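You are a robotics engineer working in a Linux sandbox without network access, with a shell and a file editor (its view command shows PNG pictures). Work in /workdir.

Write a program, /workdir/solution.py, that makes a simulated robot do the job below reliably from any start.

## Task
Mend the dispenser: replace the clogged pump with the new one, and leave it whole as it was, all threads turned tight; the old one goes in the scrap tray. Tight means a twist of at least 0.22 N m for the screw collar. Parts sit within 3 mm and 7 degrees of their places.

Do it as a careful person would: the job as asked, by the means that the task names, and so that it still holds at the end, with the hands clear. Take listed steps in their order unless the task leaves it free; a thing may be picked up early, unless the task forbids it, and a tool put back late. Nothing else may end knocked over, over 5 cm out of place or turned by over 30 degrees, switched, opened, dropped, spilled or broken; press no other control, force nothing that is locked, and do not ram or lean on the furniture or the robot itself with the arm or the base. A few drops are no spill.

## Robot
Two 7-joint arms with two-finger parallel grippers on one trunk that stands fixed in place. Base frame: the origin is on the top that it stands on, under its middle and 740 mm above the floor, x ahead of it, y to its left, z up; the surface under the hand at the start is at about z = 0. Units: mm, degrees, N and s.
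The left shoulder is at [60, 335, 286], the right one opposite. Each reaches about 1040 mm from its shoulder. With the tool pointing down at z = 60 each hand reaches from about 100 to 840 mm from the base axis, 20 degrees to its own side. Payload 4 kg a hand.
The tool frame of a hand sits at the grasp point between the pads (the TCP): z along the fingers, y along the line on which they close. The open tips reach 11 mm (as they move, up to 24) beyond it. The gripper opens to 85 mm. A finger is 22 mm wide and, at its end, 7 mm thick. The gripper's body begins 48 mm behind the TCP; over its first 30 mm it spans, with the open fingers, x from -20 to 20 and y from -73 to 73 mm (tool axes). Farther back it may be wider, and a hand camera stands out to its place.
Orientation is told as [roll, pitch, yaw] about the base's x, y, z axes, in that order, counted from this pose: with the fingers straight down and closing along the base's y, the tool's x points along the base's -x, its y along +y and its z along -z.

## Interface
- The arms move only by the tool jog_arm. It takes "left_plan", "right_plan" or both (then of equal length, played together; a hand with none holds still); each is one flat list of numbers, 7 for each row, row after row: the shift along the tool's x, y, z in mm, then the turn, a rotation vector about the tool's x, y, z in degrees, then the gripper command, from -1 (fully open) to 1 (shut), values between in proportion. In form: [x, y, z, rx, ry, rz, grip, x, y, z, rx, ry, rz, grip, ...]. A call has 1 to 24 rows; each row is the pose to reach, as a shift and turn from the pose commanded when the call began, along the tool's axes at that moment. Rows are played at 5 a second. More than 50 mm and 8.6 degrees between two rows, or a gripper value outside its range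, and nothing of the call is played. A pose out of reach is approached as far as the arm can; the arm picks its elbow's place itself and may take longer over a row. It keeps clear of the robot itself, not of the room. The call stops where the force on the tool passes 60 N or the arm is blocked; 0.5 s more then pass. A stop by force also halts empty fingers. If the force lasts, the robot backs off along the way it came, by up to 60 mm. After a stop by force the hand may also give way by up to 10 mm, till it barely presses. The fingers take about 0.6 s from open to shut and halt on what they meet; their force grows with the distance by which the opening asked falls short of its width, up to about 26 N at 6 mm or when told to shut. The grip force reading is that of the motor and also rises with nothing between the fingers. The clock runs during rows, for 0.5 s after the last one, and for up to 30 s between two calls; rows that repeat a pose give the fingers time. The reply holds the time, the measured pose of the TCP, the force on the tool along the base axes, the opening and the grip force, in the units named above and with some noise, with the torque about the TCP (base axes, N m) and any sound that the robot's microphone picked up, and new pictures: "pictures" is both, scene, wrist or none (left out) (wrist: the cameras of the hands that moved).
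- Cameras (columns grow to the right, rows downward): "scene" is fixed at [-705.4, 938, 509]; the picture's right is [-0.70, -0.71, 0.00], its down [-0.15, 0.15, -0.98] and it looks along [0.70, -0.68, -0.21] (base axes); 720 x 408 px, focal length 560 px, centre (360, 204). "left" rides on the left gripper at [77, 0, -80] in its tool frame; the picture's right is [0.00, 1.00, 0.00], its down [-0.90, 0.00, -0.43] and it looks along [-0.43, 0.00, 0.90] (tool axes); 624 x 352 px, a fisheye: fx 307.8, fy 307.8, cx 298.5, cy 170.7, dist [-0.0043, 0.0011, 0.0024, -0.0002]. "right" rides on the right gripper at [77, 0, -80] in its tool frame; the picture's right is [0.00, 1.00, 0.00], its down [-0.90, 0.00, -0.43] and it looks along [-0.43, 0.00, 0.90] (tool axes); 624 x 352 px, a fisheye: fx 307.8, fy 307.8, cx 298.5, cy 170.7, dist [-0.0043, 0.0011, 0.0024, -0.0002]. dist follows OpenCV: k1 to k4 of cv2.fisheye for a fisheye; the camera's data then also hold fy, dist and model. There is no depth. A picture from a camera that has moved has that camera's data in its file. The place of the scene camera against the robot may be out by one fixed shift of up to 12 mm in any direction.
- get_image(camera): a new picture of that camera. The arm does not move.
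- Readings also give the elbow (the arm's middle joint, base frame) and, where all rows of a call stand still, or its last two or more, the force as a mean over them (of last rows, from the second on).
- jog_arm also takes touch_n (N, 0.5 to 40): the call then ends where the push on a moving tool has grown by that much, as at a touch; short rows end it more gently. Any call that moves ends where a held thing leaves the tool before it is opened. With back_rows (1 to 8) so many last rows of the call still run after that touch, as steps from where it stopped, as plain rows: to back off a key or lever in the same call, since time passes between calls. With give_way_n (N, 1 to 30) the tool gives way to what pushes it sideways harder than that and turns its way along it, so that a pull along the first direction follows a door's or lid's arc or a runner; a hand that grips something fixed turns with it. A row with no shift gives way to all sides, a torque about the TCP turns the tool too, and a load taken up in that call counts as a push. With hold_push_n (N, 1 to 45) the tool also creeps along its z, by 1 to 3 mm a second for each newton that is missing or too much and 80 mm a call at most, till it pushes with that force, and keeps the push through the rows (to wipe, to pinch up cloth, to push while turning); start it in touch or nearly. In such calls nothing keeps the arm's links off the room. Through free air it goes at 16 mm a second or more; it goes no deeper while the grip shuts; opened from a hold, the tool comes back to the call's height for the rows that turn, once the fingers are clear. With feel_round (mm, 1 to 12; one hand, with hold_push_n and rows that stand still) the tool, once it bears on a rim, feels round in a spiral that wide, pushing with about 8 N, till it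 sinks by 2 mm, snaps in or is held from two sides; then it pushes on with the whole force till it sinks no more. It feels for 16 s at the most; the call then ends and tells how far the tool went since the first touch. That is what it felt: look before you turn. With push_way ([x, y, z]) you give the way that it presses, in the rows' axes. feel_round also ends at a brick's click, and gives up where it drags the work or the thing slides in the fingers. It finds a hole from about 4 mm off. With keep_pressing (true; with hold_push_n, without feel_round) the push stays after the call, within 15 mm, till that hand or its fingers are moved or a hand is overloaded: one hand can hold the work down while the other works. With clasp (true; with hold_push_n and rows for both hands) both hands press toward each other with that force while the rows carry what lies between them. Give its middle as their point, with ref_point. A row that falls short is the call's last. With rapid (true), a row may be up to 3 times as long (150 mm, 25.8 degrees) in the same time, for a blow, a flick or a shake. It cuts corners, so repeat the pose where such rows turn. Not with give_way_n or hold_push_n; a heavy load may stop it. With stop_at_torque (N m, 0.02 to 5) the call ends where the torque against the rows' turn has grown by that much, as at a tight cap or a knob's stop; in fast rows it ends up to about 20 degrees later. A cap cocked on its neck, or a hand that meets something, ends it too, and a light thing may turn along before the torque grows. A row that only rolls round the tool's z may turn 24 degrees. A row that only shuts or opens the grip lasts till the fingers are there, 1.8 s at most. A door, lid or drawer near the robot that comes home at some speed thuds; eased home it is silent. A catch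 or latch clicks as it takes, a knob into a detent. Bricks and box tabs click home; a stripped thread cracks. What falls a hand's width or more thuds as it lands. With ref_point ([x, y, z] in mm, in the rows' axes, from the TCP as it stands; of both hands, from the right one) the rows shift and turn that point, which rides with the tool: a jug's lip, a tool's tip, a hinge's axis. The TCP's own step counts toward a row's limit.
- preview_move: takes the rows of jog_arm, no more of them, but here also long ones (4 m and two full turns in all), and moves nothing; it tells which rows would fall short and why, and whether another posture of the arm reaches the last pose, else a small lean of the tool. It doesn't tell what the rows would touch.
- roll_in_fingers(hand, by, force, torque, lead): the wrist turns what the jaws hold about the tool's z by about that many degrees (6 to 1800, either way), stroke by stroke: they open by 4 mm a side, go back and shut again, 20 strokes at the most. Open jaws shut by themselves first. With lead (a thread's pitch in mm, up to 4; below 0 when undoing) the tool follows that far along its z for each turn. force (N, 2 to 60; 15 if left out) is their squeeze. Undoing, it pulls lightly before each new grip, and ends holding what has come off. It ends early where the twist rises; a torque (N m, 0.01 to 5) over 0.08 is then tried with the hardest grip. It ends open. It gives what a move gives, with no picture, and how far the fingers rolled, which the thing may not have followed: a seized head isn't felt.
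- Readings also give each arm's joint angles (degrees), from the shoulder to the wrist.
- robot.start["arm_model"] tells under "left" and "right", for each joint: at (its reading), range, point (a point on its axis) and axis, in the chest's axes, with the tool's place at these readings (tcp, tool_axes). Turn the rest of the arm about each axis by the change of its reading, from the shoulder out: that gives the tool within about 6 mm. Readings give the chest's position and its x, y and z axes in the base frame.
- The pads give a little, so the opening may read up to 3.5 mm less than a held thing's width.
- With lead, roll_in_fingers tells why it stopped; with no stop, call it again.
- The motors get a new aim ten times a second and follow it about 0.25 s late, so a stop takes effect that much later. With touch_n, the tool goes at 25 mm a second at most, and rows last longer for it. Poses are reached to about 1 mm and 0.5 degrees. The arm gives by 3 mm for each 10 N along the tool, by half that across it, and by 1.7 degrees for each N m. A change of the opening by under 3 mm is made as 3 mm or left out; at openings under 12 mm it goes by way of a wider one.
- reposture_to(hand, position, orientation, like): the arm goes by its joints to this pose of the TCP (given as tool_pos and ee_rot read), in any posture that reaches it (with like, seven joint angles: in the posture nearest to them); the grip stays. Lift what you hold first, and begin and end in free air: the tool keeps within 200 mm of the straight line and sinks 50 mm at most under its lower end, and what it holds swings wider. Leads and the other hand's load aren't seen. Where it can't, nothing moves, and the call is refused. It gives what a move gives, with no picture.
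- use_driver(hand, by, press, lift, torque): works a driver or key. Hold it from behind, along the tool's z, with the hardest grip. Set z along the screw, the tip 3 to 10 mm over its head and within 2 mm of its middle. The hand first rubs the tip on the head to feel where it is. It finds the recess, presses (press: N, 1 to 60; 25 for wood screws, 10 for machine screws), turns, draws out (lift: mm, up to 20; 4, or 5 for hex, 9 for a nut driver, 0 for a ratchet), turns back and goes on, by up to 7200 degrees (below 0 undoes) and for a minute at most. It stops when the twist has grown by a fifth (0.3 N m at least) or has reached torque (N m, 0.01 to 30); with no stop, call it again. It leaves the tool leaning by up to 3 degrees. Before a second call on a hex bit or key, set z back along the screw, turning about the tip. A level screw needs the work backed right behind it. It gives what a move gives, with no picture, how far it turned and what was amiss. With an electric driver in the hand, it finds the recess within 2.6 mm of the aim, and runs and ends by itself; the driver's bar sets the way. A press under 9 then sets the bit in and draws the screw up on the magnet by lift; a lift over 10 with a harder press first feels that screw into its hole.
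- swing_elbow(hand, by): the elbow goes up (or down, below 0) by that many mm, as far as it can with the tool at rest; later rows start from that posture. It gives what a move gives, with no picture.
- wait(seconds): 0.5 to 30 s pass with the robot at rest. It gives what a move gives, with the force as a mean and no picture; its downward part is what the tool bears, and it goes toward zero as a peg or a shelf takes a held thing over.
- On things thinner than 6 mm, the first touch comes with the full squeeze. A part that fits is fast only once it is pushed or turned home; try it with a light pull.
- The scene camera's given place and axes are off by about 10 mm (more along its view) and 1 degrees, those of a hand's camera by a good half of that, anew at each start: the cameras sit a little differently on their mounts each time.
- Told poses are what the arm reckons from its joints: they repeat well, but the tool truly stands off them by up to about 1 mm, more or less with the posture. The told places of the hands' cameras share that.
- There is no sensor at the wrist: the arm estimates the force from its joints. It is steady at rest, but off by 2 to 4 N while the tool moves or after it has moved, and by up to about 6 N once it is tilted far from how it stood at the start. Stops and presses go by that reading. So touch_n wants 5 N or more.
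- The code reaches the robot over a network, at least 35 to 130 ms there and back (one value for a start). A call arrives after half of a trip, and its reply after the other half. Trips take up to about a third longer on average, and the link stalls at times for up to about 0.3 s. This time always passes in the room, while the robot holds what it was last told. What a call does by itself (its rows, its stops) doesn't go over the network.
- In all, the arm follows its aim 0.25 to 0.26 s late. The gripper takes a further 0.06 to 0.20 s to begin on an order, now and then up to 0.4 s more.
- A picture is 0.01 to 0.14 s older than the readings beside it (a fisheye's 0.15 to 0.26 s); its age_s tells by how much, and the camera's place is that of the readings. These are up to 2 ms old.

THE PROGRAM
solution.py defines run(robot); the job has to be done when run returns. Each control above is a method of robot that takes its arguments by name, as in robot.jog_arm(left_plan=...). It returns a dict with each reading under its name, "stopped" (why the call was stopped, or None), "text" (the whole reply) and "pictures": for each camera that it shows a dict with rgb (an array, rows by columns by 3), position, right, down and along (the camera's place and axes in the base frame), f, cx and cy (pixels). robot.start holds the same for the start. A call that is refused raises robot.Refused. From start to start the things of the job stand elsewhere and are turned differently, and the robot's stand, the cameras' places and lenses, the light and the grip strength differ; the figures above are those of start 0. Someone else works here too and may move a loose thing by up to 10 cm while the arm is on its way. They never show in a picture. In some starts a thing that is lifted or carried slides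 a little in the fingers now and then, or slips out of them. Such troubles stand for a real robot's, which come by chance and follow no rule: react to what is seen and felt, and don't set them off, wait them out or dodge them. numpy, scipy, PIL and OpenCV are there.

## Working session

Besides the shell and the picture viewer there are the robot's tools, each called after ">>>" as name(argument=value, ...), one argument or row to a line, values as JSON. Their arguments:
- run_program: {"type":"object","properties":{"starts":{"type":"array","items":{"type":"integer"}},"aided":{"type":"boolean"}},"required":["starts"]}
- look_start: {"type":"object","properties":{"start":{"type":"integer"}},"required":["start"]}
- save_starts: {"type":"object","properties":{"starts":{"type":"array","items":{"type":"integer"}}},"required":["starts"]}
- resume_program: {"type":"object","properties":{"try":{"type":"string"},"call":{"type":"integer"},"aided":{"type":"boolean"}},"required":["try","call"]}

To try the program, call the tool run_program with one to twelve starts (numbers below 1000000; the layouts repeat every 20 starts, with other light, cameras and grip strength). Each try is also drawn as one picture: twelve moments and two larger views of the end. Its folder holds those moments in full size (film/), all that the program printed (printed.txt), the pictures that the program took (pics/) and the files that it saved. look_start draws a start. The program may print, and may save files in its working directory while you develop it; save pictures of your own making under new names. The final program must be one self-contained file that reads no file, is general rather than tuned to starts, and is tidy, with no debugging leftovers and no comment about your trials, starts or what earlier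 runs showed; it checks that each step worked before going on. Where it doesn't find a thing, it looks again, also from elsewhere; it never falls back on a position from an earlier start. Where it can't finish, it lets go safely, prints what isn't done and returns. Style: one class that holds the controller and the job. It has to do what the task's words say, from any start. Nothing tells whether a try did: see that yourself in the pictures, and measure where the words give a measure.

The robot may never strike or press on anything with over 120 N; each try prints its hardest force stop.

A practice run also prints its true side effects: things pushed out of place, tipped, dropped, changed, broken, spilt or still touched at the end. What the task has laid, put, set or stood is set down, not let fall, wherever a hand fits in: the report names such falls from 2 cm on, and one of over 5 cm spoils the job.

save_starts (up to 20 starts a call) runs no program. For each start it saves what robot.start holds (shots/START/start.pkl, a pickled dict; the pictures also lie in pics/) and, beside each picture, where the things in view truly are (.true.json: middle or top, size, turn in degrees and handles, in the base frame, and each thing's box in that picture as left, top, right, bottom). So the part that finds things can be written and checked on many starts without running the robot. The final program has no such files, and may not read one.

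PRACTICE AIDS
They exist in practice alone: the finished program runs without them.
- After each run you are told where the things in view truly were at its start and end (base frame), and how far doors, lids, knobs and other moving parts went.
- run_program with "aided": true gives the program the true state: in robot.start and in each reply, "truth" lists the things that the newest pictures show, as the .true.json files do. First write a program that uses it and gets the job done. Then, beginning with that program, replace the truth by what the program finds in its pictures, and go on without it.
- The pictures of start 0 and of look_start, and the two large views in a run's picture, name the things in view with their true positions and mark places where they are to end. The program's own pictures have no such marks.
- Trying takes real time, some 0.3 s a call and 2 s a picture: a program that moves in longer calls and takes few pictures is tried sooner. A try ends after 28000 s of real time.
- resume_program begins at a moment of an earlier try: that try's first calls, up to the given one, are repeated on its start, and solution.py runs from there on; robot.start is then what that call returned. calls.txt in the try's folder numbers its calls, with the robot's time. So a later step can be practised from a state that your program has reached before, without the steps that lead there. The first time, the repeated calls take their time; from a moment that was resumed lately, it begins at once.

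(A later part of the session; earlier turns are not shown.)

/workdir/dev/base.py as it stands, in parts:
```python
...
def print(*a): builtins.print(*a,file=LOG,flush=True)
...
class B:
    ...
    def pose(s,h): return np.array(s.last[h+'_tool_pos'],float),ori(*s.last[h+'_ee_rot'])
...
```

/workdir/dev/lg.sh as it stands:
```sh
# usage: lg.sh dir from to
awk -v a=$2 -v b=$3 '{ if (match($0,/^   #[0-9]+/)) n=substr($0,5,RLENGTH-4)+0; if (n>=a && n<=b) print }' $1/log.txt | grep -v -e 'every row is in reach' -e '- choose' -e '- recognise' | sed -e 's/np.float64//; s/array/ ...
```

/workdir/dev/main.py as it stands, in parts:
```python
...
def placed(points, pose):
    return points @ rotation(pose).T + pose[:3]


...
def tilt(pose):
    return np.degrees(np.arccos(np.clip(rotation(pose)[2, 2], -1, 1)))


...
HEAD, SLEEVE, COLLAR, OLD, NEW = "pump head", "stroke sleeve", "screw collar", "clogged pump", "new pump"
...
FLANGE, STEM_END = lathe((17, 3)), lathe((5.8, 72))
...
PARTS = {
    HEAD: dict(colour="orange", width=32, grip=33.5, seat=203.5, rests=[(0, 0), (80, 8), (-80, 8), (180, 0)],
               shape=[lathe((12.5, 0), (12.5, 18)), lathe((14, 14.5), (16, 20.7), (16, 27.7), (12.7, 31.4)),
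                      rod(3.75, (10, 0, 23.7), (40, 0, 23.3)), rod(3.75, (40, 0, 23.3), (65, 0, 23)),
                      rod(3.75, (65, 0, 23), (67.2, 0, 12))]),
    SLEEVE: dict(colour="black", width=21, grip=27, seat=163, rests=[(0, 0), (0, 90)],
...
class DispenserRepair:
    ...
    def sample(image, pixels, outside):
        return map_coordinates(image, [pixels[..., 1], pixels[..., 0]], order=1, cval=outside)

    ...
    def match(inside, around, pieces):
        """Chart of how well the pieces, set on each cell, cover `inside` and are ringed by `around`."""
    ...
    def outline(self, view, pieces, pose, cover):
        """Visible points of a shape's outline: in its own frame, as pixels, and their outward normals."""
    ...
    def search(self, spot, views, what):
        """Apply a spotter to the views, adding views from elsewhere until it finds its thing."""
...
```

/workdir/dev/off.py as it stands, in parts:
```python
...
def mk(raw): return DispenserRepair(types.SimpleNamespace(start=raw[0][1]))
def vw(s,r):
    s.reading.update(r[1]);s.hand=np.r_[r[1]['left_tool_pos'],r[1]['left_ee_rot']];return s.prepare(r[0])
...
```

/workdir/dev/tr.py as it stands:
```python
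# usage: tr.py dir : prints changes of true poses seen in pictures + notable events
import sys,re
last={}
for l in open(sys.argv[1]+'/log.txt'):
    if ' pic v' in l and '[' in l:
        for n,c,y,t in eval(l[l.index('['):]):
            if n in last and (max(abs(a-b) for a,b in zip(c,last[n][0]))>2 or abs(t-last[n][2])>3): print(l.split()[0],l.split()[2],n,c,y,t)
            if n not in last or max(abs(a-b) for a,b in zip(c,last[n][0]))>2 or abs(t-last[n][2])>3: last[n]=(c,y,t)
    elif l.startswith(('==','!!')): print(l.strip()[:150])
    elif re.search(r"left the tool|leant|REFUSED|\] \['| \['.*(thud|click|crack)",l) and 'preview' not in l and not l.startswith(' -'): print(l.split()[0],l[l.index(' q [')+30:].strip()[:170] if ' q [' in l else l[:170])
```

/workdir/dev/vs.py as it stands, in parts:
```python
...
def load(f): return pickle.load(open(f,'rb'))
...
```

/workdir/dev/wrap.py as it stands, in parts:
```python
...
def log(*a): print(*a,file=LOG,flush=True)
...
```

```bash
cd /workdir; grep -n "recognise\|find \|seated\|== " runs/023_start32/log.txt | sed -n '/refit ..stroke/,/refit ..pump head/p' | cut -c1-190 | tail -32; echo; sh dev/lg.sh runs/023_start32 168 176 230
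```

```text
769: - recognise ['new pump'] -> [156.1 108.5 152.4  -0.    0.    3. ] cpu 0.0
775: - recognise ['new pump'] -> [154.3 106.2 148.2  -0.    0.   -1.1] cpu 0.0
776: - find ['new pump'] -> [154.3 106.2 148.2  -0.    0.   -1.1] cpu 0.3
794: - recognise ['stroke sleeve'] -> None cpu 0.8
809: - recognise ['stroke sleeve'] -> None cpu 0.7
825: - recognise ['stroke sleeve'] -> [  -4.7 -153.3   11.    -4.4   92.9  258.8] cpu 0.7
842: - recognise ['stroke sleeve'] -> None cpu 0.8
858: - recognise ['stroke sleeve'] -> [  -0.2 -157.9   11.    -4.6   93.   260.8] cpu 0.6
875: - recognise ['stroke sleeve'] -> None cpu 0.7
891: - recognise ['stroke sleeve'] -> [   1.1 -139.7   10.5   -4.5   94.1  260.2] cpu 0.6
908: - recognise ['stroke sleeve'] -> None cpu 0.7
914: - recognise ['stroke sleeve'] -> [  -2.9 -138.9   10.7   -4.2   94.2  257.3] cpu 0.0
931: - recognise ['stroke sleeve'] -> None cpu 0.7
947: - recognise ['stroke sleeve'] -> None cpu 0.7
962: - recognise ['stroke sleeve'] -> None cpu 0.7
977: - recognise ['stroke sleeve'] -> None cpu 0.7
993: - recognise ['stroke sleeve'] -> None cpu 0.7
998:== refit ['stroke sleeve'] call 474 t 782.7
1004: - recognise ['new pump'] -> [156.3 108.5 152.3  -0.    0.   -3.1] cpu 0.0
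1010: - recognise ['new pump'] -> [154.5 106.3 148.5  -0.    0.   -4.6] cpu 0.0
1011: - find ['new pump'] -> [154.5 106.3 148.5  -0.    0.   -4.6] cpu 0.4
1029: - recognise ['stroke sleeve'] -> None cpu 0.6
1044: - recognise ['stroke sleeve'] -> None cpu 0.5
1060: - recognise ['stroke sleeve'] -> [  -4.5 -152.6   11.5   -4.5   94.2  259.9] cpu 0.8
1077: - recognise ['stroke sleeve'] -> None cpu 0.9
1083: - recognise ['stroke sleeve'] -> [  -0.4 -157.3   11.4   -4.6   94.4  261.7] cpu 0.0
1100: - recognise ['stroke sleeve'] -> None cpu 0.8
1116: - recognise ['stroke sleeve'] -> [158.2 102.3 163.5   0.    0.  181.8] cpu 0.7
1132: - recognise ['stroke sleeve'] -> [ 158.3  102.3  164.6    0.     0.  -177.2] cpu 0.8
1133: - find ['stroke sleeve'] -> [ 158.3  102.3  164.6    0.     0.  -177.2] cpu 6.8
1134: - seated ['stroke sleeve'] -> True cpu 6.8
1135:== refit ['pump head'] call 520 t 846.9

 #168 234.2 repos {'position': [280,230,440],'orientation': [0,0,180],'like': [0,0,-20,95,0,85,-20]} [280.2,230.2,439.5] [0.0,0.0,180.0] F [0.0,-1.2,-0.2] Tz 0.0 gap 60.3 0.1 q [11,-9,-9,90,-1,98,-21] 
== take_off ['stroke sleeve'] call 168 t 234.2
 #170 236.8 [157.0,108.9,256.7] [-0.1,-0.1,-130.2] F [0.3,-0.4,-0.4] Tz -0.06 gap 60.3 0.0 q [-2,-9,-58,120,-9,65,-100] 
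 #172 pic v033
 - fit_part ['stroke sleeve',([ 157.5,109.1,164.7,-0. ,0. ,-184.6])] -> (([159. ,110.8,169.8,-0. ,0. ,175.6]),(0.6158427198727926))
 - fit_part ['stroke sleeve',([153.7,105.4,163. ,0. ,0. ,179.9])] -> (([158.6,110.4,168.3,-0. ,0. ,186.1]),(0.6276179780351355))
 - fit_part ['stroke sleeve',([153.7,105.4,182.3,0. ,0. ,179.9])] -> (([149.1,105.5,182.7,0. ,0. ,176.6]),(0.3518867265610468))
 - fit_part ['stroke sleeve',([153.7,105.4,201.7,0. ,0. ,179.9])] -> (([149.4,106.2,203.2,-0. ,0. ,180.2]),(0.2236349007178997))
 - fit_part ['stroke sleeve',([153.7,105.4,221. ,0. ,0. ,179.9])] -> (([148.5,100.5,222.7,-0. ,-0. ,190.2]),(0.1797752808988764))
 - fit_part ['stroke sleeve',([ 5. ,-97.5,-0. ,0. ,0. ,0. ])] -> (([ 11.4,-89.4,-0.5,-0. ,0. ,0.1]),(0.4782608695652174))
 - fit_part ['stroke sleeve',([ -7.5,-162.5,-0. ,0. ,0. ,0. ])] -> (([ -4.5,-173.3,0.4,0. ,0. ,-0.9]),(0.4176661627633231))
 - fit_part ['stroke sleeve',([ -7.5,-270. ,-0. ,0. ,0. ,0. ])] -> (([ -5.7,-266.9,-0.6,0. ,0. ,-1.1]),(0.5135046808343184))
 - fit_part ['stroke sleeve',([ 10. ,-85. ,10.5,0. ,90. ,255. ])] -> (([ 17.2,-80.3,10.1,1.5,90. ,238.5]),(0.47888477988865064))
 - fit_part ['stroke sleeve',([ -2.5,-92.5,10.5,0. ,90. ,345. ])] -> (([ -4.7,-92.8,10.7,-1. ,90.2,356.5]),(0.43478260869565216))
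 - fit_part ['stroke sleeve',([ 15. ,-97.5,10.5,0. ,90. ,165. ])] -> (([ 14.9,-94.1,10.4,-1. ,89.7,175.8]),(0.43478260869565216))
 #174 241.8 [158.9,110.0,257.2] [-0.1,0.0,149.9] F [-0.3,-1.7,0.2] Tz 0.07 gap 60.3 0.1 q [13,-6,-45,120,-5,64,-26] 
 #176 pic v034
 - fit_part ['stroke sleeve',([159. ,110.8,169.8,-0. ,0. ,175.6])] -> (([159.5,111.3,171.3,-0. ,0. ,174.3]),(0.12742169698079428))
 - fit_part ['stroke sleeve',([153.7,105.4,163. ,0. ,0. ,179.9])] -> (([156.3,106. ,157.5,0. ,-0. ,183.4]),(0.4392041051110556))
 - fit_part ['stroke sleeve',([153.7,105.4,182.3,0. ,0. ,179.9])] -> (([147.7,104. ,182.5,-0. ,0. ,184.2]),(0.30877864360809326))
 - fit_part ['stroke sleeve',([153.7,105.4,201.7,0. ,0. ,179.9])] -> (([147.8,103.9,192.9,0. ,0. ,180.1]),(0.23473315768771702))
 - fit_part ['stroke sleeve',([153.7,105.4,221. ,0. ,0. ,179.9])] -> (([148.8,101.1,223.5,-0. ,-0. ,175.9]),(0.0))
 - fit_part ['stroke sleeve',([ -5.,-160.,-0.,0.,0.,0.])] -> (([ -3.8,-163.2,-0.4,0. ,0. ,0.3]),(0.3127204350062779))
 - fit_part ['stroke sleeve',([ -7.5,-270. ,-0. ,0. ,0. ,0. ])] -> (([ -3.4,-261.5,-1.2,0. ,0. ,-0.9]),(0.3413370032059519))
 - fit_part ['stroke sleeve',([ 5.,-95.,-0.,0.,0.,0.])] -> (([ 11.6,-89.2,-0.4,-0. ,0. ,-0. ]),(0.0))
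 - fit_part ['stroke sleeve',([ -12.5,-162.5,10.5,0. ,90. ,0. ])] -> (([ -12.9,-168.5,10.4,0.5,92.9,-5.7]),(0.23569921652475992))
 - fit_part ['stroke sleeve',([ -2.5,-152.5,10.5,0. ,90. ,270. ])] -> (([ -3.4,-162.6,10.6,-0. ,90.6,270.2]),(0.5890435377756754))
 - fit_part ['stroke sleeve',([ 2.5,-157.5,10.5,0. ,90. ,210. ])] -> (([ 0.1,-153.5,10.7,-3.8,92.1,251.5]),(0.5581152325584775))
 - find ['stroke sleeve'] -> [ 0.1 -153.5 10.7 -3.8 92.1 251.5] cpu 1.5
== take_off ['screw collar'] call 176 t 242.9
```

```bash
cd /workdir && sh dev/lg.sh runs/023_start34 236 266 200 | grep -v fit_part | sed -E 's/ q \[[^]]*\]//'
```

```text
 #236 403.6 [422.5,200.6,162.5] [0.0,0.1,-119.9] F [2.2,-0.6,2.1] Tz -0.13 gap 59.5 0.0 
 #238 pic v031
 - find ['clogged pump'] -> [ 410.3 171. 13.4 -2. 84.3 -113.1]
 #240 406.5 [422.4,200.7,162.8] [0.2,0.1,-119.8] F [2.6,-0.6,2.5] Tz -0.13 gap 33.5 0.0 
 #241 407.3 [404.3,200.5,162.5] [0.2,0.2,-119.8] F [1.7,-1.6,2.4] Tz -0.17 gap 33.5 0.0 
 #242 408.6 [396.0,133.9,71.3] [-0.5,0.0,-111.4] F [1.2,-0.7,1.7] Tz -0.06 gap 33.5 0.1 
 #243 410.9 {'touch_n': 7} [395.7,134.2,32.4] [0.1,-0.4,-111.0] F [1.6,0.4,0.6] Tz -0.07 gap 33.5 0.1 
 #245 pic v032
 - reach_round ['clogged pump',([396. ,133.8,31.7,0. ,0. ,248.9])] -> True
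 #246 413.4 [395.6,134.2,32.3] [0.4,0.0,-111.0] F [0.9,-0.1,0.3] Tz -0.03 gap 11.6 26.9 
 - close_on ['clogged pump',12] -> True hold [-40.6 0.5 -15.9 -5.9 84.3 -5.9]
 #248 414.8 [394.9,134.3,70.3] [0.4,0.0,-111.0] F [0.5,-0.2,1.4] Tz -0.29 gap 11.6 26.7 
 #249 417.2 [395.4,135.3,322.5] [0.4,0.0,-111.0] F [0.1,-0.3,1.1] Tz -0.35 gap 11.6 26.9 
 #250 418.2 [341.2,134.6,321.8] [0.3,0.0,-111.0] F [1.2,-0.9,2.0] Tz -0.26 gap 11.6 27.0 
 #251 423.6 [250.4,-85.4,321.7] [0.1,0.0,83.1] F [0.3,-0.5,0.6] Tz -0.03 gap 11.6 26.8 
 #252 426.6 [204.9,-194.6,322.2] [-0.1,0.1,0.0] F [1.9,0.5,0.7] Tz -0.15 gap 11.6 27.2 
 #253 429.0 [204.3,-195.1,76.4] [-0.1,0.1,0.1] F [-0.1,0.7,2.0] Tz -0.14 gap 11.6 26.3 
 #254 431.1 {'touch_n': 5} [204.7,-195.3,44.2] [-0.1,0.1,0.1] F [2.9,0.2,0.5] Tz 0.07 gap 11.6 27.4 
 #255 433.4 {'touch_n': 5} [205.1,-195.4,36.5] [-0.1,0.1,0.1] F [2.6,-1.6,3.1] Tz -0.08 gap 11.6 26.8 row 8 TOUCH
 #256 434.8 [205.1,-195.4,36.4] [-0.1,0.1,0.1] F [2.3,-1.7,2.6] Tz -0.07 gap 30.4 0.1 
 #257 436.2 [205.2,-195.6,86.5] [-0.2,0.1,0.1] F [2.3,-1.1,1.3] Tz -0.19 gap 30.4 0.1 
 - lay_down [([ 204.5,-195. ,36.8,0. ,0. ,0. ]),18] -> True
 #258 437.4 [205.3,-195.7,86.6] [-0.2,0.1,0.1] F [2.4,-1.4,1.7] Tz -0.19 gap 60.5 0.0 
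 #260 439.5 [205.1,-195.6,289.1] [-0.2,0.1,0.1] F [1.7,-0.2,0.8] Tz 0.03 gap 60.5 0.0 
 #261 444.9 [139.0,-196.2,296.9] [0.0,-0.1,166.2] F [0.8,-1.9,2.1] Tz -0.07 gap 60.5 0.1 
 #262 445.9 [133.5,-196.2,297.6] [-0.3,0.0,-179.8] F [1.1,-0.3,1.0] Tz -0.14 gap 60.5 0.1 
 #264 pic v033
 #266 449.6 [134.0,-195.5,166.1] [-0.1,0.1,-119.9] F [2.0,-0.4,-0.2] Tz -0.03 gap 60.5 0.0 
```

```bash
cd /workdir && for s in 35 ; do echo "--- $s"; python3 dev/tr.py runs/023_start$s | cut -c1-170 | sed -n '/screw_on_collar/,$p' | head -50; done; grep -n "close_on\|reach_round\|choose" runs/023_start35/log.txt | sed 's/array//g; s/  */ /g' | tail -42 | cut -c1-190 | grep -v "choose \[\] -> (([^)]*),)" | head -30
```

```text
--- 35
== screw_on_collar [] call 181 t 344.2
!! TEST DROP screw collar [287.1 228.   89.1   0.    0.  180.4]
!! screw_on_collar the screw collar slipped out of the fingers
== screw_on_collar [] call 205 t 375.0
#210 v026 screw collar [292.0, 230.0, 10.0] 15.0 0
#237 v029 screw collar [154.0, 105.0, 155.0] 66.0 0
#305 v031 screw collar [154.0, 105.0, 146.0] 52.0 0
== refit ['stroke sleeve'] call 309 t 552.5
!! TEST DROP stroke sleeve [252.1 160.2 206.1   0.    0.1 205.2]
#338 ]  ['heard: thud']
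!! refit the stroke sleeve slipped out of the fingers
== refit ['stroke sleeve'] call 342 t 592.9
#347 v038 stroke sleeve [245.0, 191.0, 11.0] 16.0 90
#387 v043 stroke sleeve [344.0, 235.0, 10.0] 69.0 90
#418 v046 stroke sleeve [387.0, 247.0, 10.0] 65.0 180
#450 v049 stroke sleeve [391.0, 242.0, 11.0] -161.0 90
#482 v052 stroke sleeve [389.0, 241.0, 10.0] 96.0 180
#513 v055 stroke sleeve [389.0, 241.0, 11.0] 20.0 90
#608 v064 stroke sleeve [392.0, 241.0, 10.0] 125.0 180
!! refit the stroke sleeve could not be taken
== refit ['stroke sleeve'] call 615 t 978.4
#660 v071 stroke sleeve [389.0, 242.0, 11.0] 18.0 90
#723 v077 stroke sleeve [392.0, 241.0, 10.0] 20.0 90
#755 v080 stroke sleeve [390.0, 242.0, 10.0] 153.0 180
#787 v083 stroke sleeve [396.0, 243.0, 11.0] 20.0 90
813: - close_on ['stroke sleeve', 21] -> True hold [ -8.5 0.8 -15.9 -117.3 5.2 -92.1] cpu 0.0
815: - choose [] -> (([384.7, 257.1, 19.6, 0. , 62. , 110. ]), 38.4) cpu 0.1
879: - choose [40] -> (([390.7, 249.5, 28.2, 0. , -26. , 270. ]), 37, 21, (0, 62)) cpu 0.0
887: - reach_round ['stroke sleeve', ([390.7, 249.5, 28.2, 0. , -26. , 270. ])] -> True cpu 0.0
889: - close_on ['stroke sleeve', 21] -> True hold [ 3.6 -0.3 -11.1 -155. -7.5 105.2] cpu 0.0
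891: - choose [] -> (([383.6, 256.7, 19.5, 0. , 62. , 110. ]), 38.8) cpu 0.1
921: - choose [40] -> (([387.2, 250. , 28.2, 0. , -26. , 288.1]), 37, 21, (0, 62)) cpu 0.0
928: - reach_round ['stroke sleeve', ([387.2, 250. , 28.2, 0. , -26. , 288.1])] -> True cpu 0.0
930: - close_on ['stroke sleeve', 21] -> True hold [ -8.8 -0.5 -15.8 -118.7 -14.3 -81.7] cpu 0.0
932: - choose [] -> (([383.4, 256.8, 19.3, 0. , 62. , 110. ]), 38.8) cpu 0.1
963: - choose [40] -> (([389.4, 249.5, 28.2, 0. , -26. , 270. ]), 37, 21, (0, 62)) cpu 0.0
970: - reach_round ['stroke sleeve', ([389.4, 249.5, 28.2, 0. , -26. , 270. ])] -> True cpu 0.1
972: - close_on ['stroke sleeve', 21] -> True hold [ 3.6 0.8 -11.8 -162.3 -19.5 136.4] cpu 0.0
974: - choose [] -> (([384.4, 257.6, 19.8, 0. , 62. , 110. ]), 38.8) cpu 0.2
1004: - choose [40] -> (([389.4, 248.6, 28.2, 0. , -26. , 289. ]), 37, 21, (0, 62)) cpu 0.0
1011: - reach_round ['stroke sleeve', ([389.4, 248.6, 28.2, 0. , -26. , 289. ])] -> True cpu 0.0
1013: - close_on ['stroke sleeve', 21] -> True hold [ -8.6 -0.4 -15.8 -132.4 -47. -55.6] cpu 0.0
1015: - choose [] -> (([383.6, 256.7, 19.5, 0. , 62. , 110. ]), 38.4) cpu 0.2
1046: - choose [40] -> (([388.7, 250.3, 28.2, 0. , -26. , 270. ]), 37, 21, (0, 62)) cpu 0.0
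1054: - reach_round ['stroke sleeve', ([388.7, 250.3, 28.2, 0. , -26. , 270. ])] -> True cpu 0.1
1056: - close_on ['stroke sleeve', 21] -> True hold [ 4.2 -0. -11.2 -174.5 -25.5 167.2] cpu 0.0
1058: - choose [] -> (([384. , 256.6, 20.1, 0. , 62. , 110. ]), 38.8) cpu 0.1
1088: - choose [40] -> (([393.7, 251.3, 28.2, 0. , -26. , 289.6]), 37, 21, (0, 62)) cpu 0.0
1095: - reach_round ['stroke sleeve', ([393.7, 251.3, 28.2, 0. , -26. , 289.6])] -> True cpu 0.0
1097: - close_on ['stroke sleeve', 21] -> True hold [ -8.9 0.2 -15.4 -167.3 -62.5 -14.2] cpu 0.0
1099: - choose [] -> (([384.2, 256.5, 19.1, 0. , 62. , 110. ]), 38.4) cpu 0.2
```

```bash
cd /workdir && for s in 33 41; do echo "--- $s"; python3 dev/tr.py runs/023_start$s | cut -c1-150 | sed -n '/refit ..pump head/,$p' | head -40; done; echo; python3 dev/tr.py runs/023_start41 | cut -c1-150 | sed -n '/insert_new/,/screw_on/p' | head -20
```

```text
--- 33
== refit ['pump head'] call 360 t 617.8
!! TEST DROP pump head [296.5 151.2  94.5  -0.1   0.4 180. ]
!! refit the pump head slipped out of the fingers
== refit ['pump head'] call 392 t 652.1
#397 v047 pump head [407.0, 170.0, 16.0] -81.0 180
#438 v052 pump head [315.0, 178.0, 10.0] -48.0 80
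#466 v055 pump head [320.0, 171.0, 16.0] -82.0 0
#493 v058 pump head [127.0, 109.0, 218.0] -97.0 2
!! refit the pump head doesn't sit as it did
== refit ['pump head'] call 499 t 792.7
!! refit the pump head doesn't sit as it did
== refit ['pump head'] call 526 t 823.2
#547 v066 pump head [127.0, 106.0, 218.0] -93.0 2
!! refit the pump head doesn't sit as it did
== refit ['pump head'] call 553 t 853.5
== let_go [] call 578 t 881.5
--- 41
== refit ['pump head'] call 459 t 745.3
#493 , 34] row 8 (left hand): the held thing left the tool; the commanded pose is now the
!! refit the pump head slipped out of the fingers
== refit ['pump head'] call 498 t 801.1
#503 v056 pump head [315.0, 186.0, 11.0] -38.0 80
#539 v061 pump head [334.0, 172.0, 16.0] -81.0 0
!! TEST DROP pump head [301.2 156.1 218.3  -0.1  -0.1 186.8]
#554 ]  ['heard: thud']
!! refit the pump head slipped out of the fingers
== refit ['pump head'] call 558 t 873.0
#563 v064 pump head [448.0, 177.0, 16.0] -77.0 180
#601 49] row 6 (left hand): the held thing left the tool; the commanded pose is now the
!! refit the pump head slipped out of the fingers
== refit ['pump head'] call 605 t 937.8
#610 v071 pump head [404.0, 202.0, 16.0] -50.0 180
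#648 v076 pump head [332.0, 179.0, 10.0] -49.0 80
#675 v079 pump head [334.0, 174.0, 16.0] -85.0 0
#701 v082 pump head [127.0, 101.0, 218.0] -85.0 2
!! refit the pump head doesn't sit as it did
== refit ['pump head'] call 707 t 1073.9
!! refit the pump head doesn't sit as it did
== let_go [] call 732 t 1101.7

== insert_new_pump [] call 159 t 305.1
!! insert_new_pump the pump doesn't go down
== insert_new_pump [] call 185 t 343.2
#186 -35] row 4 (left hand): the held thing left the tool; the commanded pose is now the  ['heard: thud, thud']
!! insert_new_pump the new pump slipped out of the fingers
== insert_new_pump [] call 189 t 348.4
#194 v023 new pump [272.0, 115.0, 14.0] 65.0 84
#226 v026 new pump [301.0, 220.0, 14.0] 86.0 84
#256 v029 new pump [303.0, 210.0, 14.0] 75.0 84
#283 v032 new pump [287.0, 210.0, 14.0] -174.0 84
#315 v035 new pump [155.0, 105.0, 123.0] 74.0 0
== screw_on_collar [] call 319 t 519.7
```

```bash
cd /workdir && sh dev/lg.sh runs/023_start41 160 187 210 | grep -v "fit_part\|pic v" | sed -E 's/ q \[[^]]*\]//'; echo; grep -n "pic v05[5-9]\|pic v06\|find ..pump head\|close_on ..pump head" runs/023_start33/log.txt | tail -24 | sed -E "s/.*(pic v[0-9]+).*('pump head'[^)]*\)).*/\1 \2/" | cut -c1-150
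```

```text
 #161 308.9 [194.2,304.9,257.4] [0.4,-0.1,-130.1] F [-0.4,2.9,-0.6] Tz 0.11 gap 60.5 0.1 
 #165 313.2 [195.3,305.8,257.4] [-0.1,0.1,149.8] F [1.0,3.2,0.2] Tz 0.07 gap 60.5 0.0 
 - find ['new pump'] -> [194. 304.8 140.8 -0. -0. -1.3]
 #169 315.6 [195.4,305.8,257.4] [-0.1,0.0,149.9] F [1.0,3.1,0.0] Tz 0.07 gap 34.4 0.0 
 #170 317.2 [194.3,304.8,250.2] [-0.2,0.0,-179.8] F [-1.0,4.6,2.3] Tz -0.1 gap 34.4 0.1 
 #171 318.0 [194.2,304.8,243.8] [-0.2,0.0,-180.0] F [0.8,2.3,0.2] Tz 0.11 gap 34.4 0.0 
 #172 320.4 {'touch_n': 7} [194.2,304.9,203.4] [-0.2,-0.1,-179.9] F [1.4,0.8,-1.3] Tz 0.1 gap 34.4 0.1 
 - reach_round ['new pump',([194. ,304.8,203.8,0. ,0. ,180. ])] -> True
 #173 321.6 [194.2,304.9,203.4] [-0.2,0.0,-179.9] F [1.3,0.6,-1.3] Tz 0.09 gap 12.1 33.4 
 - close_on ['new pump',12] -> True hold [ 0.2 0.3 -62.6 -0.2 -0. 178.6]
 #174 323.6 [194.1,304.9,343.3] [-0.2,-0.1,-180.0] F [-1.0,2.4,0.2] Tz 0.03 gap 12.1 32.8 
 #175 324.4 [194.2,304.7,351.6] [-0.2,0.0,-180.0] F [-0.8,1.1,-0.3] Tz -0.12 gap 12.1 33.0 
 #176 326.6 [154.4,104.0,351.7] [-0.2,-0.1,-179.9] F [0.2,0.6,0.9] Tz 0.13 gap 12.1 32.7 
 #177 327.4 [154.6,104.7,351.5] [-0.1,0.0,-179.9] F [0.6,0.4,0.8] Tz 0.15 gap 12.1 32.6 
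 #178 330.7 {'touch_n': 6} [154.7,105.5,296.1] [-0.2,-0.1,-179.9] F [1.2,3.8,-0.3] Tz 0.11 gap 12.1 33.2 
 #179 334.4 {'touch_n': 6} [155.1,105.3,242.5] [-0.1,-0.1,-179.9] F [-0.3,2.4,0.7] Tz -0.07 gap 11.2 33.0 row 16 TOUCH
 #180 335.6 {'touch_n': 10} [155.1,105.1,242.5] [-0.2,0.0,-179.9] F [0.2,3.1,1.6] Tz 0.02 gap 11.2 33.2 row 3 TOUCH
 #181 336.8 {'touch_n': 15} [155.0,105.0,242.5] [-0.2,0.0,-179.9] F [0.7,3.9,1.4] Tz 0.04 gap 11.2 32.8 row 3 TOUCH
 #182 337.9 {'touch_n': 5} [154.9,104.9,242.5] [-0.2,0.0,-179.9] F [0.5,3.9,1.4] Tz 0.02 gap 11.2 33.0 row 3 TOUCH
!! insert_new_pump the pump doesn't go down
 #183 339.4 [154.1,106.7,351.9] [-0.1,0.0,-179.9] F [0.3,2.5,0.5] Tz 0.11 gap 11.2 33.3 
 #184 340.8 [154.8,106.2,439.9] [0.0,0.0,-179.9] F [0.3,2.4,0.9] Tz -0.07 gap 11.2 32.4 
 #185 343.2 repos {'position': [280,230,440],'orientation': [0,0,180],'like': [0,0,-20,95,0,85,-20]} [281.0,230.3,440.1] [-0.1,0.0,179.9] F [-0.8,0.1,-2.0] Tz 0.07 gap 11.2 33.2 
== insert_new_pump [] call 185 t 343.2
 #186 344.6 [223.1,173.8,400.1] [-0.1,0.0,179.9] F [1.4,3.3,1.6] Tz 0.0 gap 0.0 24.8 row 4 (left hand): the held thing left the tool; the commanded pose is now the ['heard: thud,thud
!! insert_new_pump the new pump slipped out of the fingers
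 #187 345.8 [223.2,173.5,400.5] [0.0,0.0,179.9] F [1.4,3.4,1.0] Tz 0.01 gap 18.0 0.2 

pic v057 'pump head', [320.0, 171.0, 16.0], -82.0, 0)
724: - close_on ['pump head', 32] -> True hold [  1.   -0.3 -33.2  -0.   -0.3  -0. ] cpu 0.0
pic v058 'pump head', [127.0, 109.0, 218.0], -97.0, 2)
pic v059 'pump head', [127.0, 109.0, 218.0], -97.0, 2)
748: - find ['pump head'] -> [153.1 105.6 202.9   0.1   1.  172.9] cpu 0.4
pic v060 'pump head', [127.0, 109.0, 218.0], -97.0, 2)
pic v061 'pump head', [127.0, 109.0, 218.0], -97.0, 2)
766: - find ['pump head'] -> [153.2 105.8 202.5   0.1   0.9 172.8] cpu 0.4
775: - close_on ['pump head', 32] -> True hold [  0.   -0.1 -33.7   0.2   0.9  -0.2] cpu 0.0
pic v062 'pump head', [127.0, 107.0, 218.0], -94.0, 2)
pic v063 'pump head', [127.0, 107.0, 218.0], -94.0, 2)
792: - find ['pump head'] -> [153.1 105.6 202.7   0.1   0.7 176.3] cpu 0.3
pic v064 'pump head', [127.0, 107.0, 218.0], -94.0, 2)
pic v065 'pump head', [127.0, 107.0, 218.0], -94.0, 2)
810: - find ['pump head'] -> [153.  105.4 202.5   0.1   0.7 176.2] cpu 0.3
819: - close_on ['pump head', 32] -> True hold [ -0.2   0.2 -33.4   0.    0.9   0. ] cpu 0.0
pic v066 'pump head', [127.0, 106.0, 218.0], -93.0, 2)
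pic v067 'pump head', [127.0, 106.0, 218.0], -93.0, 2)
836: - find ['pump head'] -> [153.  105.5 202.3   0.2   1.  177.4] cpu 0.3
pic v068 'pump head', [127.0, 106.0, 218.0], -93.0, 2)
pic v069 'pump head', [127.0, 106.0, 218.0], -93.0, 2)
854: - find ['pump head'] -> [153.2 105.7 202.8   0.2   1.  177.4] cpu 0.3
863: - close_on ['pump head', 32] -> True hold [  0.5  -0.6 -33.7   0.    1.    0.1] cpu 0.0
880: - find ['pump head'] -> [153.3 105.4 202.8   0.    0.7 179.1] cpu 0.4
```

```bash
cd /workdir && sh dev/lg.sh runs/023_start33 464 492 190 | grep -v "pic v" | sed -E 's/ q \[[^]]*\]//' | head -34; echo; sh dev/lg.sh runs/023_start41 673 686 190 | grep  "find\|close_on\|fit_part"
```

```text
 #464 751.2 [346.8,172.6,199.2] [0.0,-0.3,179.8] F [0.5,-2.2,0.0] Tz 0.05 gap 60.0 0.0 
 - fit_part ['pump head',([345.8,171.6,5.7,-26.5,5. ,176.8])] -> (([345.7,181.9,2.3,-16.1,2.4,188. ]),(0.89))
 #468 753.9 [345.6,181.8,85.7] [0.0,-0.2,179.9] F [-1.5,-1.1,0.9] Tz 0.21 gap 60.0 0.1 
 - fit_part ['pump head',([345.7,181.9,2.3,-16.1,2.4,188. ])] -> (([ 344.7,175.2,-1.1,0.1,-0.2,-172.1]),(0.9931972789115646))
 - find ['pump head'] -> [ 344.7 175.2 -1.1 0.1 -0.2 -172.1]
 #472 756.8 [345.7,182.0,86.1] [0.0,0.0,179.9] F [-1.4,-1.0,1.4] Tz 0.21 gap 54.0 0.0 
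 #473 757.7 [344.9,175.1,72.4] [-0.1,-0.1,-172.1] F [-1.9,-2.4,0.9] Tz 0.07 gap 54.0 0.1 
 #474 759.9 {'touch_n': 7} [345.4,175.3,32.3] [0.0,-0.1,-172.1] F [-0.4,-2.2,-0.1] Tz 0.17 gap 54.0 0.1 
 - fit_part ['pump head',([ 344.7,175.2,-1.1,0.1,-0.2,-172.1])] -> (([ 344.4,175.4,-1. ,-0. ,-0.3,-172.1]),(0.9657534246575342))
 #477 761.9 {'touch_n': 5} [345.4,175.3,32.2] [0.0,0.0,-172.2] F [-0.4,-2.2,-0.2] Tz 0.17 gap 54.0 0.0 
 - reach_round ['pump head',([344.7,175.2,32.4,0. ,0. ,187.9])] -> True
 #478 763.2 [345.4,175.3,32.2] [0.0,0.0,-172.1] F [-0.4,-2.1,-0.2] Tz 0.17 gap 31.6 39.7 
 - close_on ['pump head',32] -> True hold [ 1. -0.3 -33.2 -0. -0.3 -0. ]
 #479 764.3 [345.6,174.9,69.8] [0.0,0.0,-172.2] F [0.7,-1.7,1.0] Tz 0.17 gap 31.6 39.6 
 #480 765.2 [297.3,158.0,69.3] [0.0,0.0,-174.0] F [-1.0,-1.9,-1.2] Tz -0.05 gap 31.6 40.1 
 #481 767.4 [297.4,158.7,267.4] [0.0,-0.1,-173.9] F [0.2,-1.8,-1.5] Tz 0.15 gap 31.2 40.2 
 #482 769.2 [154.3,106.4,267.0] [-0.1,0.0,179.8] F [0.7,-1.4,0.5] Tz 0.08 gap 31.2 39.8 
 #483 770.1 [154.2,105.7,261.1] [0.2,0.3,179.9] F [0.0,-1.6,-0.3] Tz 0.09 gap 31.2 39.6 
 #484 772.7 {'touch_n': 5} [153.5,105.8,251.3] [0.2,0.3,179.9] F [-0.2,-1.8,0.0] Tz 0.25 gap 31.2 39.8 row 10 TOUCH
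 #485 774.3 {'hold_push_n': 8} [154.0,106.0,245.0] [0.4,0.2,179.9] F [-3.3,-2.8,-0.4] Tz -0.07 gap 31.2 39.5 
 #486 777.1 {'touch_n': 7} [153.6,105.9,234.4] [0.0,-0.3,179.9] F [-3.8,-2.7,-0.5] Tz 0.0 gap 31.2 39.9 row 11 TOUCH
 #487 778.5 [154.5,106.3,234.5] [-0.3,0.0,179.9] F [-1.4,-1.6,0.1] Tz 0.12 gap 48.8 0.0 
 #488 779.8 [155.2,105.4,285.1] [-0.2,0.1,179.9] F [-0.1,-2.1,-1.0] Tz 0.12 gap 48.8 0.0 
 #489 781.0 [154.9,105.9,284.8] [-0.6,0.5,179.9] F [-1.3,-0.9,0.1] Tz 0.07 gap 59.6 0.1 
 #491 783.3 [153.2,106.0,268.5] [0.0,0.3,-129.5] F [-0.4,-2.1,0.2] Tz 0.11 gap 59.6 0.0 

 - fit_part ['pump head',([361.3,171.4,4.8,-24.7,4.7,177. ])] -> (([361.1,181.7,1.6,-11.7,1.9,185.6]),(0.9))
 - fit_part ['pump head',([361.1,181.7,1.6,-11.7,1.9,185.6])] -> (([ 359.4,176.7,-1.3,0. ,-0. ,-174.6]),(0.99))
 - find ['pump head'] -> [ 359.4 176.7 -1.3 0. -0. -174.6]
 - fit_part ['pump head',([ 359.4,176.7,-1.3,0. ,-0. ,-174.6])] -> (([ 359. ,176.8,-1.1,0. ,-0.1,-174.6]),(0.9651453880905416))
 - close_on ['pump head',32] -> True hold [ 0.5 0. -33.4 0. -0. 0. ]
```

```bash
cd /workdir && for s in 37 39 40; do echo "--- $s"; python3 dev/tr.py runs/023_start$s | cut -c1-150 | grep -i "head" | head -40; done
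```

```text
--- 37
== take_off ['pump head'] call 24 t 42.1
!! TEST DROP pump head [298.2 150.4 243.9   0.1   0.1 180. ]
!! take_off the pump head slipped out of the fingers
== take_off ['pump head'] call 47 t 72.1
#52 v010 pump head [318.0, 84.0, 16.0] 108.0 180
== refit ['pump head'] call 361 t 605.3
#546 v065 pump head [326.0, 183.0, 16.0] 46.0 180
#577 v068 pump head [361.0, 183.0, 10.0] 29.0 80
!! refit the pump head could not be taken
== refit ['pump head'] call 583 t 876.5
#625 v075 pump head [355.0, 187.0, 16.0] 90.0 0
#653 v078 pump head [128.0, 106.0, 218.0] -91.0 2
--- 39
== take_off ['pump head'] call 24 t 42.7
!! TEST DROP pump head [298.5 149.5 218.7   0.    0.1 179.8]
!! take_off the pump head slipped out of the fingers
== take_off ['pump head'] call 47 t 72.9
#52 v010 pump head [313.0, 70.0, 16.0] 129.0 180
== refit ['pump head'] call 355 t 595.7
#423 v047 pump head [329.0, 145.0, 16.0] 140.0 180
#453 v050 pump head [363.0, 182.0, 10.0] 24.0 80
#483 v053 pump head [341.0, 219.0, 16.0] 91.0 0
!! TEST DROP pump head [262.2 184.1 266.8   0.    0.  124.2]
!! refit the pump head slipped out of the fingers
== refit ['pump head'] call 503 t 795.4
#508 v056 pump head [200.0, 222.0, 11.0] -132.0 80
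#541 v061 pump head [188.0, 230.0, 11.0] -159.0 80
== refit ['pump head'] call 659 t 986.4
#697 v078 pump head [188.0, 236.0, 11.0] -157.0 80
#744 v083 pump head [183.0, 226.0, 11.0] -155.0 80
--- 40
== take_off ['pump head'] call 24 t 39.8
!! TEST DROP pump head [268.6 179.1 243.9   0.    0.  179.9]
!! take_off the pump head slipped out of the fingers
== take_off ['pump head'] call 47 t 69.1
#52 v010 pump head [225.0, 191.0, 11.0] -100.0 80
== refit ['pump head'] call 592 t 888.7
#627 v073 pump head [229.0, 196.0, 10.0] -112.0 80
#647 v076 pump head [235.0, 201.0, 11.0] -137.0 80
#669 v079 pump head [244.0, 203.0, 11.0] -151.0 80
#690 v082 pump head [251.0, 205.0, 10.0] -162.0 80
#713 v085 pump head [257.0, 206.0, 10.0] -177.0 80
#736 v088 pump head [240.0, 228.0, 16.0] -70.0 180
#767 v091 pump head [382.0, 190.0, 16.0] 20.0 180
#797 v094 pump head [299.0, 177.0, 10.0] -45.0 80
```

```bash
cd /workdir && for s in 37 40; do echo "--- $s"; sed -n '/== refit ..pump head/,$p' runs/023_start$s/log.txt | grep -B1 "close_on\|reach_round" | grep -v "fit_part\|^--" | sed -E 's/ q \[[^]]*\]//; s/array//g; s/  */ /g; s/row ([0-9]+) .*/TOUCH/; s/cpu.*//' | cut -c1-170 | head -26; done
```

```text
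--- 37
 - reach_round ['pump head', ([348.2, 100.9, 36.7, 0. , -30. , 240. ])] -> True 
 #387 634.0 jog_a [348.1, 100.4, 36.8] [0.1, -30.0, -119.9] F [1.2, -1.1, 0.4] Tz 0.12 gap 24.6 39.8 
 - close_on ['pump head', 32] -> False hold [ -0.3 0. -26.2 0. -0. 15.5] 
 - reach_round ['pump head', ([347.9, 101. , 36.5, 0. , -30. , 240. ])] -> True 
 #409 657.2 jog_a [347.9, 101.1, 36.3] [0.0, -30.0, -120.1] F [1.4, -0.8, 0.2] Tz 0.0 gap 24.6 39.4 
 - close_on ['pump head', 32] -> False hold [ -0.3 0. -26.2 0. -0. 15.5] 
 - reach_round ['pump head', ([350.7, 105.9, 36.5, 0. , 30. , 60. ])] -> True 
 #434 687.9 jog_a [350.0, 106.0, 36.4] [0.0, 30.0, 60.1] F [0.6, 0.2, -1.6] Tz 0.07 gap 24.6 39.9 
 - close_on ['pump head', 32] -> False hold [ -0.3 0. -26.2 0. -0. 15.5] 
 - reach_round ['pump head', ([347.3, 101.5, 36.9, 0. , -30. , 240. ])] -> True 
 #458 717.2 jog_a [347.0, 101.6, 36.7] [0.3, -29.9, -120.4] F [0.8, 0.8, 0.8] Tz 0.26 gap 24.6 39.7 
 - close_on ['pump head', 32] -> False hold [ -0.3 0. -26.2 0. -0. 15.5] 
 - reach_round ['pump head', ([349.4, 106.4, 36.4, 0. , 30. , 60. ])] -> True 
 #483 748.8 jog_a [349.4, 106.5, 37.1] [-0.1, 30.0, 60.0] F [0.8, 0.4, 0.1] Tz 0.17 gap 24.6 40.3 
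 - close_on ['pump head', 32] -> False hold [ -0.3 0. -26.2 0. -0. 15.5] 
 - reach_round ['pump head', ([345.1, 99. , 38.9, 0. , 0. , 240. ])] -> True 
 #508 779.6 jog_a [345.4, 98.8, 39.0] [0.1, -0.1, -120.0] F [-0.8, -0.1, -1.0] Tz 0.0 gap 24.6 40.0 
 - close_on ['pump head', 32] -> False hold [ -0.3 0. -26.2 0. -0. 15.5] 
 #531 802.7 jog_a {'touch_n': 5} [346.0, 97.9, 24.6] [0.2, -0.1, -120.0] F [-0.3, -1.1, 0.3] Tz 0.19 gap 47.2 0.1 
 - reach_round ['pump head', ([345.4, 98.7, 24.2, 0. , 0. , 240. ])] -> True 
 #532 804.4 jog_a [346.0, 98.0, 24.7] [0.2, -0.1, -120.0] F [-0.4, -1.2, 0.4] Tz 0.17 gap 32.0 39.3 
 - close_on ['pump head', 32] -> True hold [ 6.6 -0.6 5.3 179.6 -0. -43.9] 
 - reach_round ['pump head', ([324.7, 190.8, 29. , 12. , 0. , 135.7])] -> True 
 #558 835.6 jog_a [324.5, 191.0, 29.0] [12.1, -0.1, 135.6] F [0.4, 0.7, -1.1] Tz 0.18 gap 7.4 40.0 
 - close_on ['pump head', 7.5] -> True hold [-33.4 4. 0.8 168. 0.5 0.3] 
 - reach_round ['pump head', ([363.2, 170.2, 30.1, -12. , 0. , 161.3])] -> True 
--- 40
 - reach_round ['pump head', ([254.8, 175.7, 28.4, 0. , -30. , 200. ])] -> True 
 #618 913.9 jog_a [255.0, 175.6, 28.5] [0.0, -29.9, -160.1] F [1.6, 1.1, -1.0] Tz 0.08 gap 29.2 27.0 
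 - close_on ['pump head', 41] -> False hold [ -0.1 0. -24.9 -0.1 0.2 -120. ] 
 - reach_round ['pump head', ([252.1, 173.8, 29. , 0. , 0. , 180. ])] -> True 
 #639 933.5 jog_a [252.0, 173.9, 29.0] [0.0, 0.1, 179.9] F [2.5, -0.8, 0.6] Tz -0.1 gap 24.8 26.5 
 - close_on ['pump head', 44] -> False hold [ -0.1 0. -24.9 -0.1 0.2 -120. ] 
 - reach_round ['pump head', ([249.3, 170.9, 27.9, 0. , -30. , 160. ])] -> True 
 #660 953.1 jog_a [250.5, 170.9, 28.2] [-0.3, -29.7, 160.2] F [5.0, -2.5, 0.4] Tz -0.08 gap 24.4 26.7 
 - close_on ['pump head', 42] -> False hold [ -0.1 0. -24.9 -0.1 0.2 -120. ] 
 - reach_round ['pump head', ([238. , 180.8, 30. , 0. , -30. , 200. ])] -> True 
 #682 974.8 jog_a [238.4, 180.9, 29.9] [0.1, -30.0, -160.2] F [2.9, 0.0, -0.4] Tz 0.04 gap 38.4 26.3 
 - close_on ['pump head', 50] -> False hold [ -0.1 0. -24.9 -0.1 0.2 -120. ] 
 - reach_round ['pump head', ([253.3, 172.5, 28.7, 0. , 30. , 320. ])] -> True 
 #704 1000.3 jog_a [253.5, 171.9, 29.0] [-0.1, 30.1, -40.0] F [2.3, -0.8, 0.4] Tz 0.3 gap 24.8 26.8 
 - close_on ['pump head', 40] -> False hold [ -0.1 0. -24.9 -0.1 0.2 -120. ] 
 - reach_round ['pump head', ([275.6, 233.6, 27.8, 0. , -30. , 200. ])] -> True 
 #727 1027.0 jog_a [275.5, 234.0, 28.2] [-0.3, -30.1, -159.8] F [1.4, -1.0, 1.4] Tz 0.0 gap 7.5 26.9 
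 - close_on ['pump head', 19] -> False hold [ -0.1 0. -24.9 -0.1 0.2 -120. ] 
 #750 1055.6 jog_a {'touch_n': 5} [273.1, 238.5, 27.8] [0.0, 30.1, 19.8] F [2.6, -0.7, 2.3] Tz -0.11 gap 17.9 0.1 
 - reach_round ['pump head', ([273.1, 239.8, 28. , 0. , 30. , 20. ])] -> True 
 #751 1056.8 jog_a [273.0, 238.5, 27.7] [0.0, 30.1, 20.3] F [2.7, -0.2, 2.1] Tz -0.13 gap 7.5 26.9 
 - close_on ['pump head', 8] -> True hold [ -54.6 0.3 -27.9 -179.7 -29.7 -0.1] 
 - reach_round ['pump head', ([376.6, 193.2, 29. , -12. , 0. , 110.5])] -> True 
 #780 1094.8 jog_a [376.3, 193.7, 28.2] [-12.1, -0.1, 110.4] F [1.7, -0.3, -0.2] Tz 0.09 gap 7.5 26.8 
 - close_on ['pump head', 7.5] -> True hold [ -33.6 -4.5 1.3 -168. 0.3 0.1] 
```

```bash
cd /workdir && cat dev/off.py; cat dev/t13.py | head -30; grep -m3 -A3 "pic v010" runs/023_start32/log.txt | cut -c1-260
```

```text
import sys;sys.path.insert(0,'dev')
from vs import *
import glob,time,types
exec(open('dev/main.py').read())
np.set_printoptions(precision=1,suppress=True,linewidth=220)
def raws(d): return [r for r in (load(f) for f in sorted(glob.glob(d+'/v*.pkl'))) if 'dist' in r[0]]
def mk(raw): return DispenserRepair(types.SimpleNamespace(start=raw[0][1]))
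def vw(s,r):
    s.reading.update(r[1]);s.hand=np.r_[r[1]['left_tool_pos'],r[1]['left_ee_rot']];return s.prepare(r[0])
def draw(s,v,name,pose,col=(0,255,0),im=None):
    im=v['rgb'].copy() if im is None else im
    for u in s.outline(v,PARTS[name]['shape'],pose,[])[1]: cv2.circle(im,(int(u[0]+.5),int(u[1]+.5)),0,col,-1)
    return im
exec(open('dev/off.py').read())
d='runs/020_start36'
raw=raws(d);s=mk(raw);vars(s).update(load(sorted(glob.glob(d+'/state???.pkl'))[-3]));print({k:v[:3].round().tolist() for k,v in s.where.items()})
s.robot.preview_move=lambda **k:dict(text='every row is in reach')
W=dict(s.where)
def short(R): R=np.int32(np.round(R));return [r.tolist() for r,q in zip(R,np.r_[[R[0]*0],R]) if np.abs(r-q).max()>2]
for name,pose in [(HEAD,[235,231,31,180,0,204]),(SLEEVE,[167,194,0,0,0,0]),(HEAD,[435,88,12,80,8,122]),(HEAD,[473,100,0,0,0,115]),(SLEEVE,[199.7,-114.5,11.5,0,88,44]),(SLEEVE,[424,75,0,0,0,0]),(OLD,[200,-178,20,0,84,37]),(COLLAR,[150,-10,23.5,0,90,30]),(NEW,[240,200,17,0,84,100]),(SLEEVE,[85,-10,10.5,0,90,90])]:
    s.where=dict(W);s.held=None;s.where[name]=np.array(pose,float);t=time.time()
    s.hand=np.array(READY,float);s.reading['left_finger_gap']=60
    G=s.grasps(name)+s.corner_grasps(name)
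    O=s.roomy([(c+abs(g[5]-180)/8,g,*r) for c,g,*r in G],name)
    try: goal,op,w,u=s.choose(O,RUN_UP)
    except RuntimeError as e: print(name,pose,e);continue
    print(name,pose,len(G),len(O),'t',round(time.time()-t,1),goal.round(),op,w,u,'room',round(s.clearance(placed(s.body(op),goal),s.blocks(name))))
    if u:
        s.hand=goal;s.fingers=lambda o:0;s.reading['left_finger_gap']=w;s.close_on(name,w)
        s.lay_down=lambda g,sl:print('     ',*short(s.route(raised(g,40)))) or True
        s.set_aside(*u)
   #52 pic v010 [('new pump', [194.0, 305.0, 116.0], -90.0, 0), ('stroke sleeve', [154.0, 105.0, 173.0], -90.0, 0), ('pump head', [227.0, 181.0, 16.0], -87.0, 0), ('screw collar', [154.0, 105.0, 146.0], -90.0, 0), ('clogged pump', [154.0, 105.0, 123.0], -90.0,
 - fit_part ['pump head', array([267.6, 179.2,   0. ,   0. ,   0. ,   0. ])] -> (array([252.6, 182.9,  -1. ,  -0. ,   0.1,  -0.8]), np.float64(0.4605031239019858)) cpu 0.0
 - fit_part ['pump head', array([153.7, 105.4, 203.5,   0. ,   0. , 179.9])] -> (array([153.7, 105.4, 203.5,   0. ,   0. , 179.9]), np.float64(0.0)) cpu 0.0
 - fit_part ['pump head', array([153.7, 105.4, 209.3,   0. ,   0. , 179.9])] -> (array([153.7, 105.4, 209.3,   0. ,   0. , 179.9]), np.float64(0.0)) cpu 0.0
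```

```bash
cd /workdir && cat > dev/t14.py <<'E'
exec(open('dev/off.py').read())
import re,collections
from multiprocessing import Pool
def one(d):
    out=[]
    try:
        L=open(d+'/log.txt').read().split('\n')
        st=load(sorted(glob.glob(d+'/state???.pkl'))[0])
    except Exception: return out
    r0=load(d+'/v001.pkl');s=mk([r0]);vars(s).update(st)
    cur=None
    for l in L:
        m=re.search(r'pic (v\d+)',l)
        if m: cur=m.group(1)
        m=re.match(r" - recognise \['(.*?)'\] -> \[(.*?)\]",l)
        if not m: continue
        name=m.group(1);pose=np.array(m.group(2).split(),float)
        r=load(f'{d}/{cur}.pkl');v=vw(s,r);part=PARTS[name]
        pieces=[STEM_END] if name in(OLD,NEW) and tilt(pose)<20 else part['shape']
        _,px,n=s.outline(v,pieces,pose,[])
        t=s.sample(v[part['colour']],px-3*n,0).mean() if len(px) else 0
        T=[x for x in r[2] or [] if x['name']==name]
        P=np.vstack(part['shape']);c=placed((P.min(0)+P.max(0))/2,pose)
        ok=bool(T) and np.linalg.norm(c-T[0]['centre'])<25
        out.append((name,'disp' if pose[2]>120 else 'bench',ok,t,d[5:]+'/'+cur))
    return out
R=sum(Pool(6).map(one,sorted(glob.glob('runs/019*')+glob.glob('runs/02[023]*'))),[])
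G=collections.defaultdict(list)
for n,w,ok,t,f in R: G[n,w,ok].append((round(float(t),2),f))
for k in sorted(G):
    v=sorted(G[k]);print(k,len(v),np.percentile([x[0] for x in v],[0,5,50,95,100]).round(2).tolist(),v[:2] if k[2] else v[-3:])
E
timeout 550 python3 dev/t14.py
```

```text
('clogged pump', 'bench', np.True_) 90 [0.89, 0.92, 0.95, 0.98, 1.0] [(0.89, '023_start34/v020'), (0.9, '019_start20/v016')]
('clogged pump', 'disp', np.True_) 89 [0.99, 1.0, 1.0, 1.0, 1.0] [(0.99, '020_start39/v017'), (0.99, '023_start39/v017')]
('new pump', 'bench', np.True_) 8 [0.93, 0.94, 0.98, 0.99, 0.99] [(0.93, '023_start41/v027'), (0.96, '023_start41/v030')]
('new pump', 'disp', np.True_) 384 [0.08, 1.0, 1.0, 1.0, 1.0] [(0.08, '019_start26/v020'), (0.09, '019_start25/v020')]
('pump head', 'bench', np.False_) 5 [0.91, 0.92, 0.98, 1.0, 1.0] [(0.98, '020_start33/v077'), (0.99, '020_start33/v063'), (1.0, '020_start33/v090')]
('pump head', 'bench', np.True_) 224 [0.33, 0.94, 1.0, 1.0, 1.0] [(0.33, '019_start23/v044'), (0.61, '019_start23/v045')]
('pump head', 'disp', np.True_) 162 [0.88, 0.98, 1.0, 1.0, 1.0] [(0.88, '019_start23/v048'), (0.93, '019_start23/v009')]
('screw collar', 'bench', np.True_) 119 [0.35, 0.64, 1.0, 1.0, 1.0] [(0.35, '022_start46/v023'), (0.37, '019_start23/v023')]
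('screw collar', 'disp', np.True_) 234 [0.88, 0.89, 0.89, 0.9, 0.9] [(0.88, '019_start23/v013'), (0.88, '019_start23/v034')]
('stroke sleeve', 'bench', np.False_) 16 [0.72, 0.78, 1.0, 1.0, 1.0] [(1.0, '023_start32/v063'), (1.0, '023_start32/v073'), (1.0, '023_start32/v075')]
('stroke sleeve', 'bench', np.True_) 195 [0.06, 0.32, 0.92, 1.0, 1.0] [(0.06, '019_start23/v037'), (0.1, '022_start46/v032')]
('stroke sleeve', 'disp', np.False_) 8 [0.0, 0.0, 0.0, 0.0, 0.0] [(0.0, '023_start32/v033'), (0.0, '023_start32/v077'), (0.0, '023_start32/v078')]
('stroke sleeve', 'disp', np.True_) 148 [0.27, 0.34, 0.5, 0.64, 0.72] [(0.27, '019_start28/v011'), (0.29, '019_start23/v011')]
```

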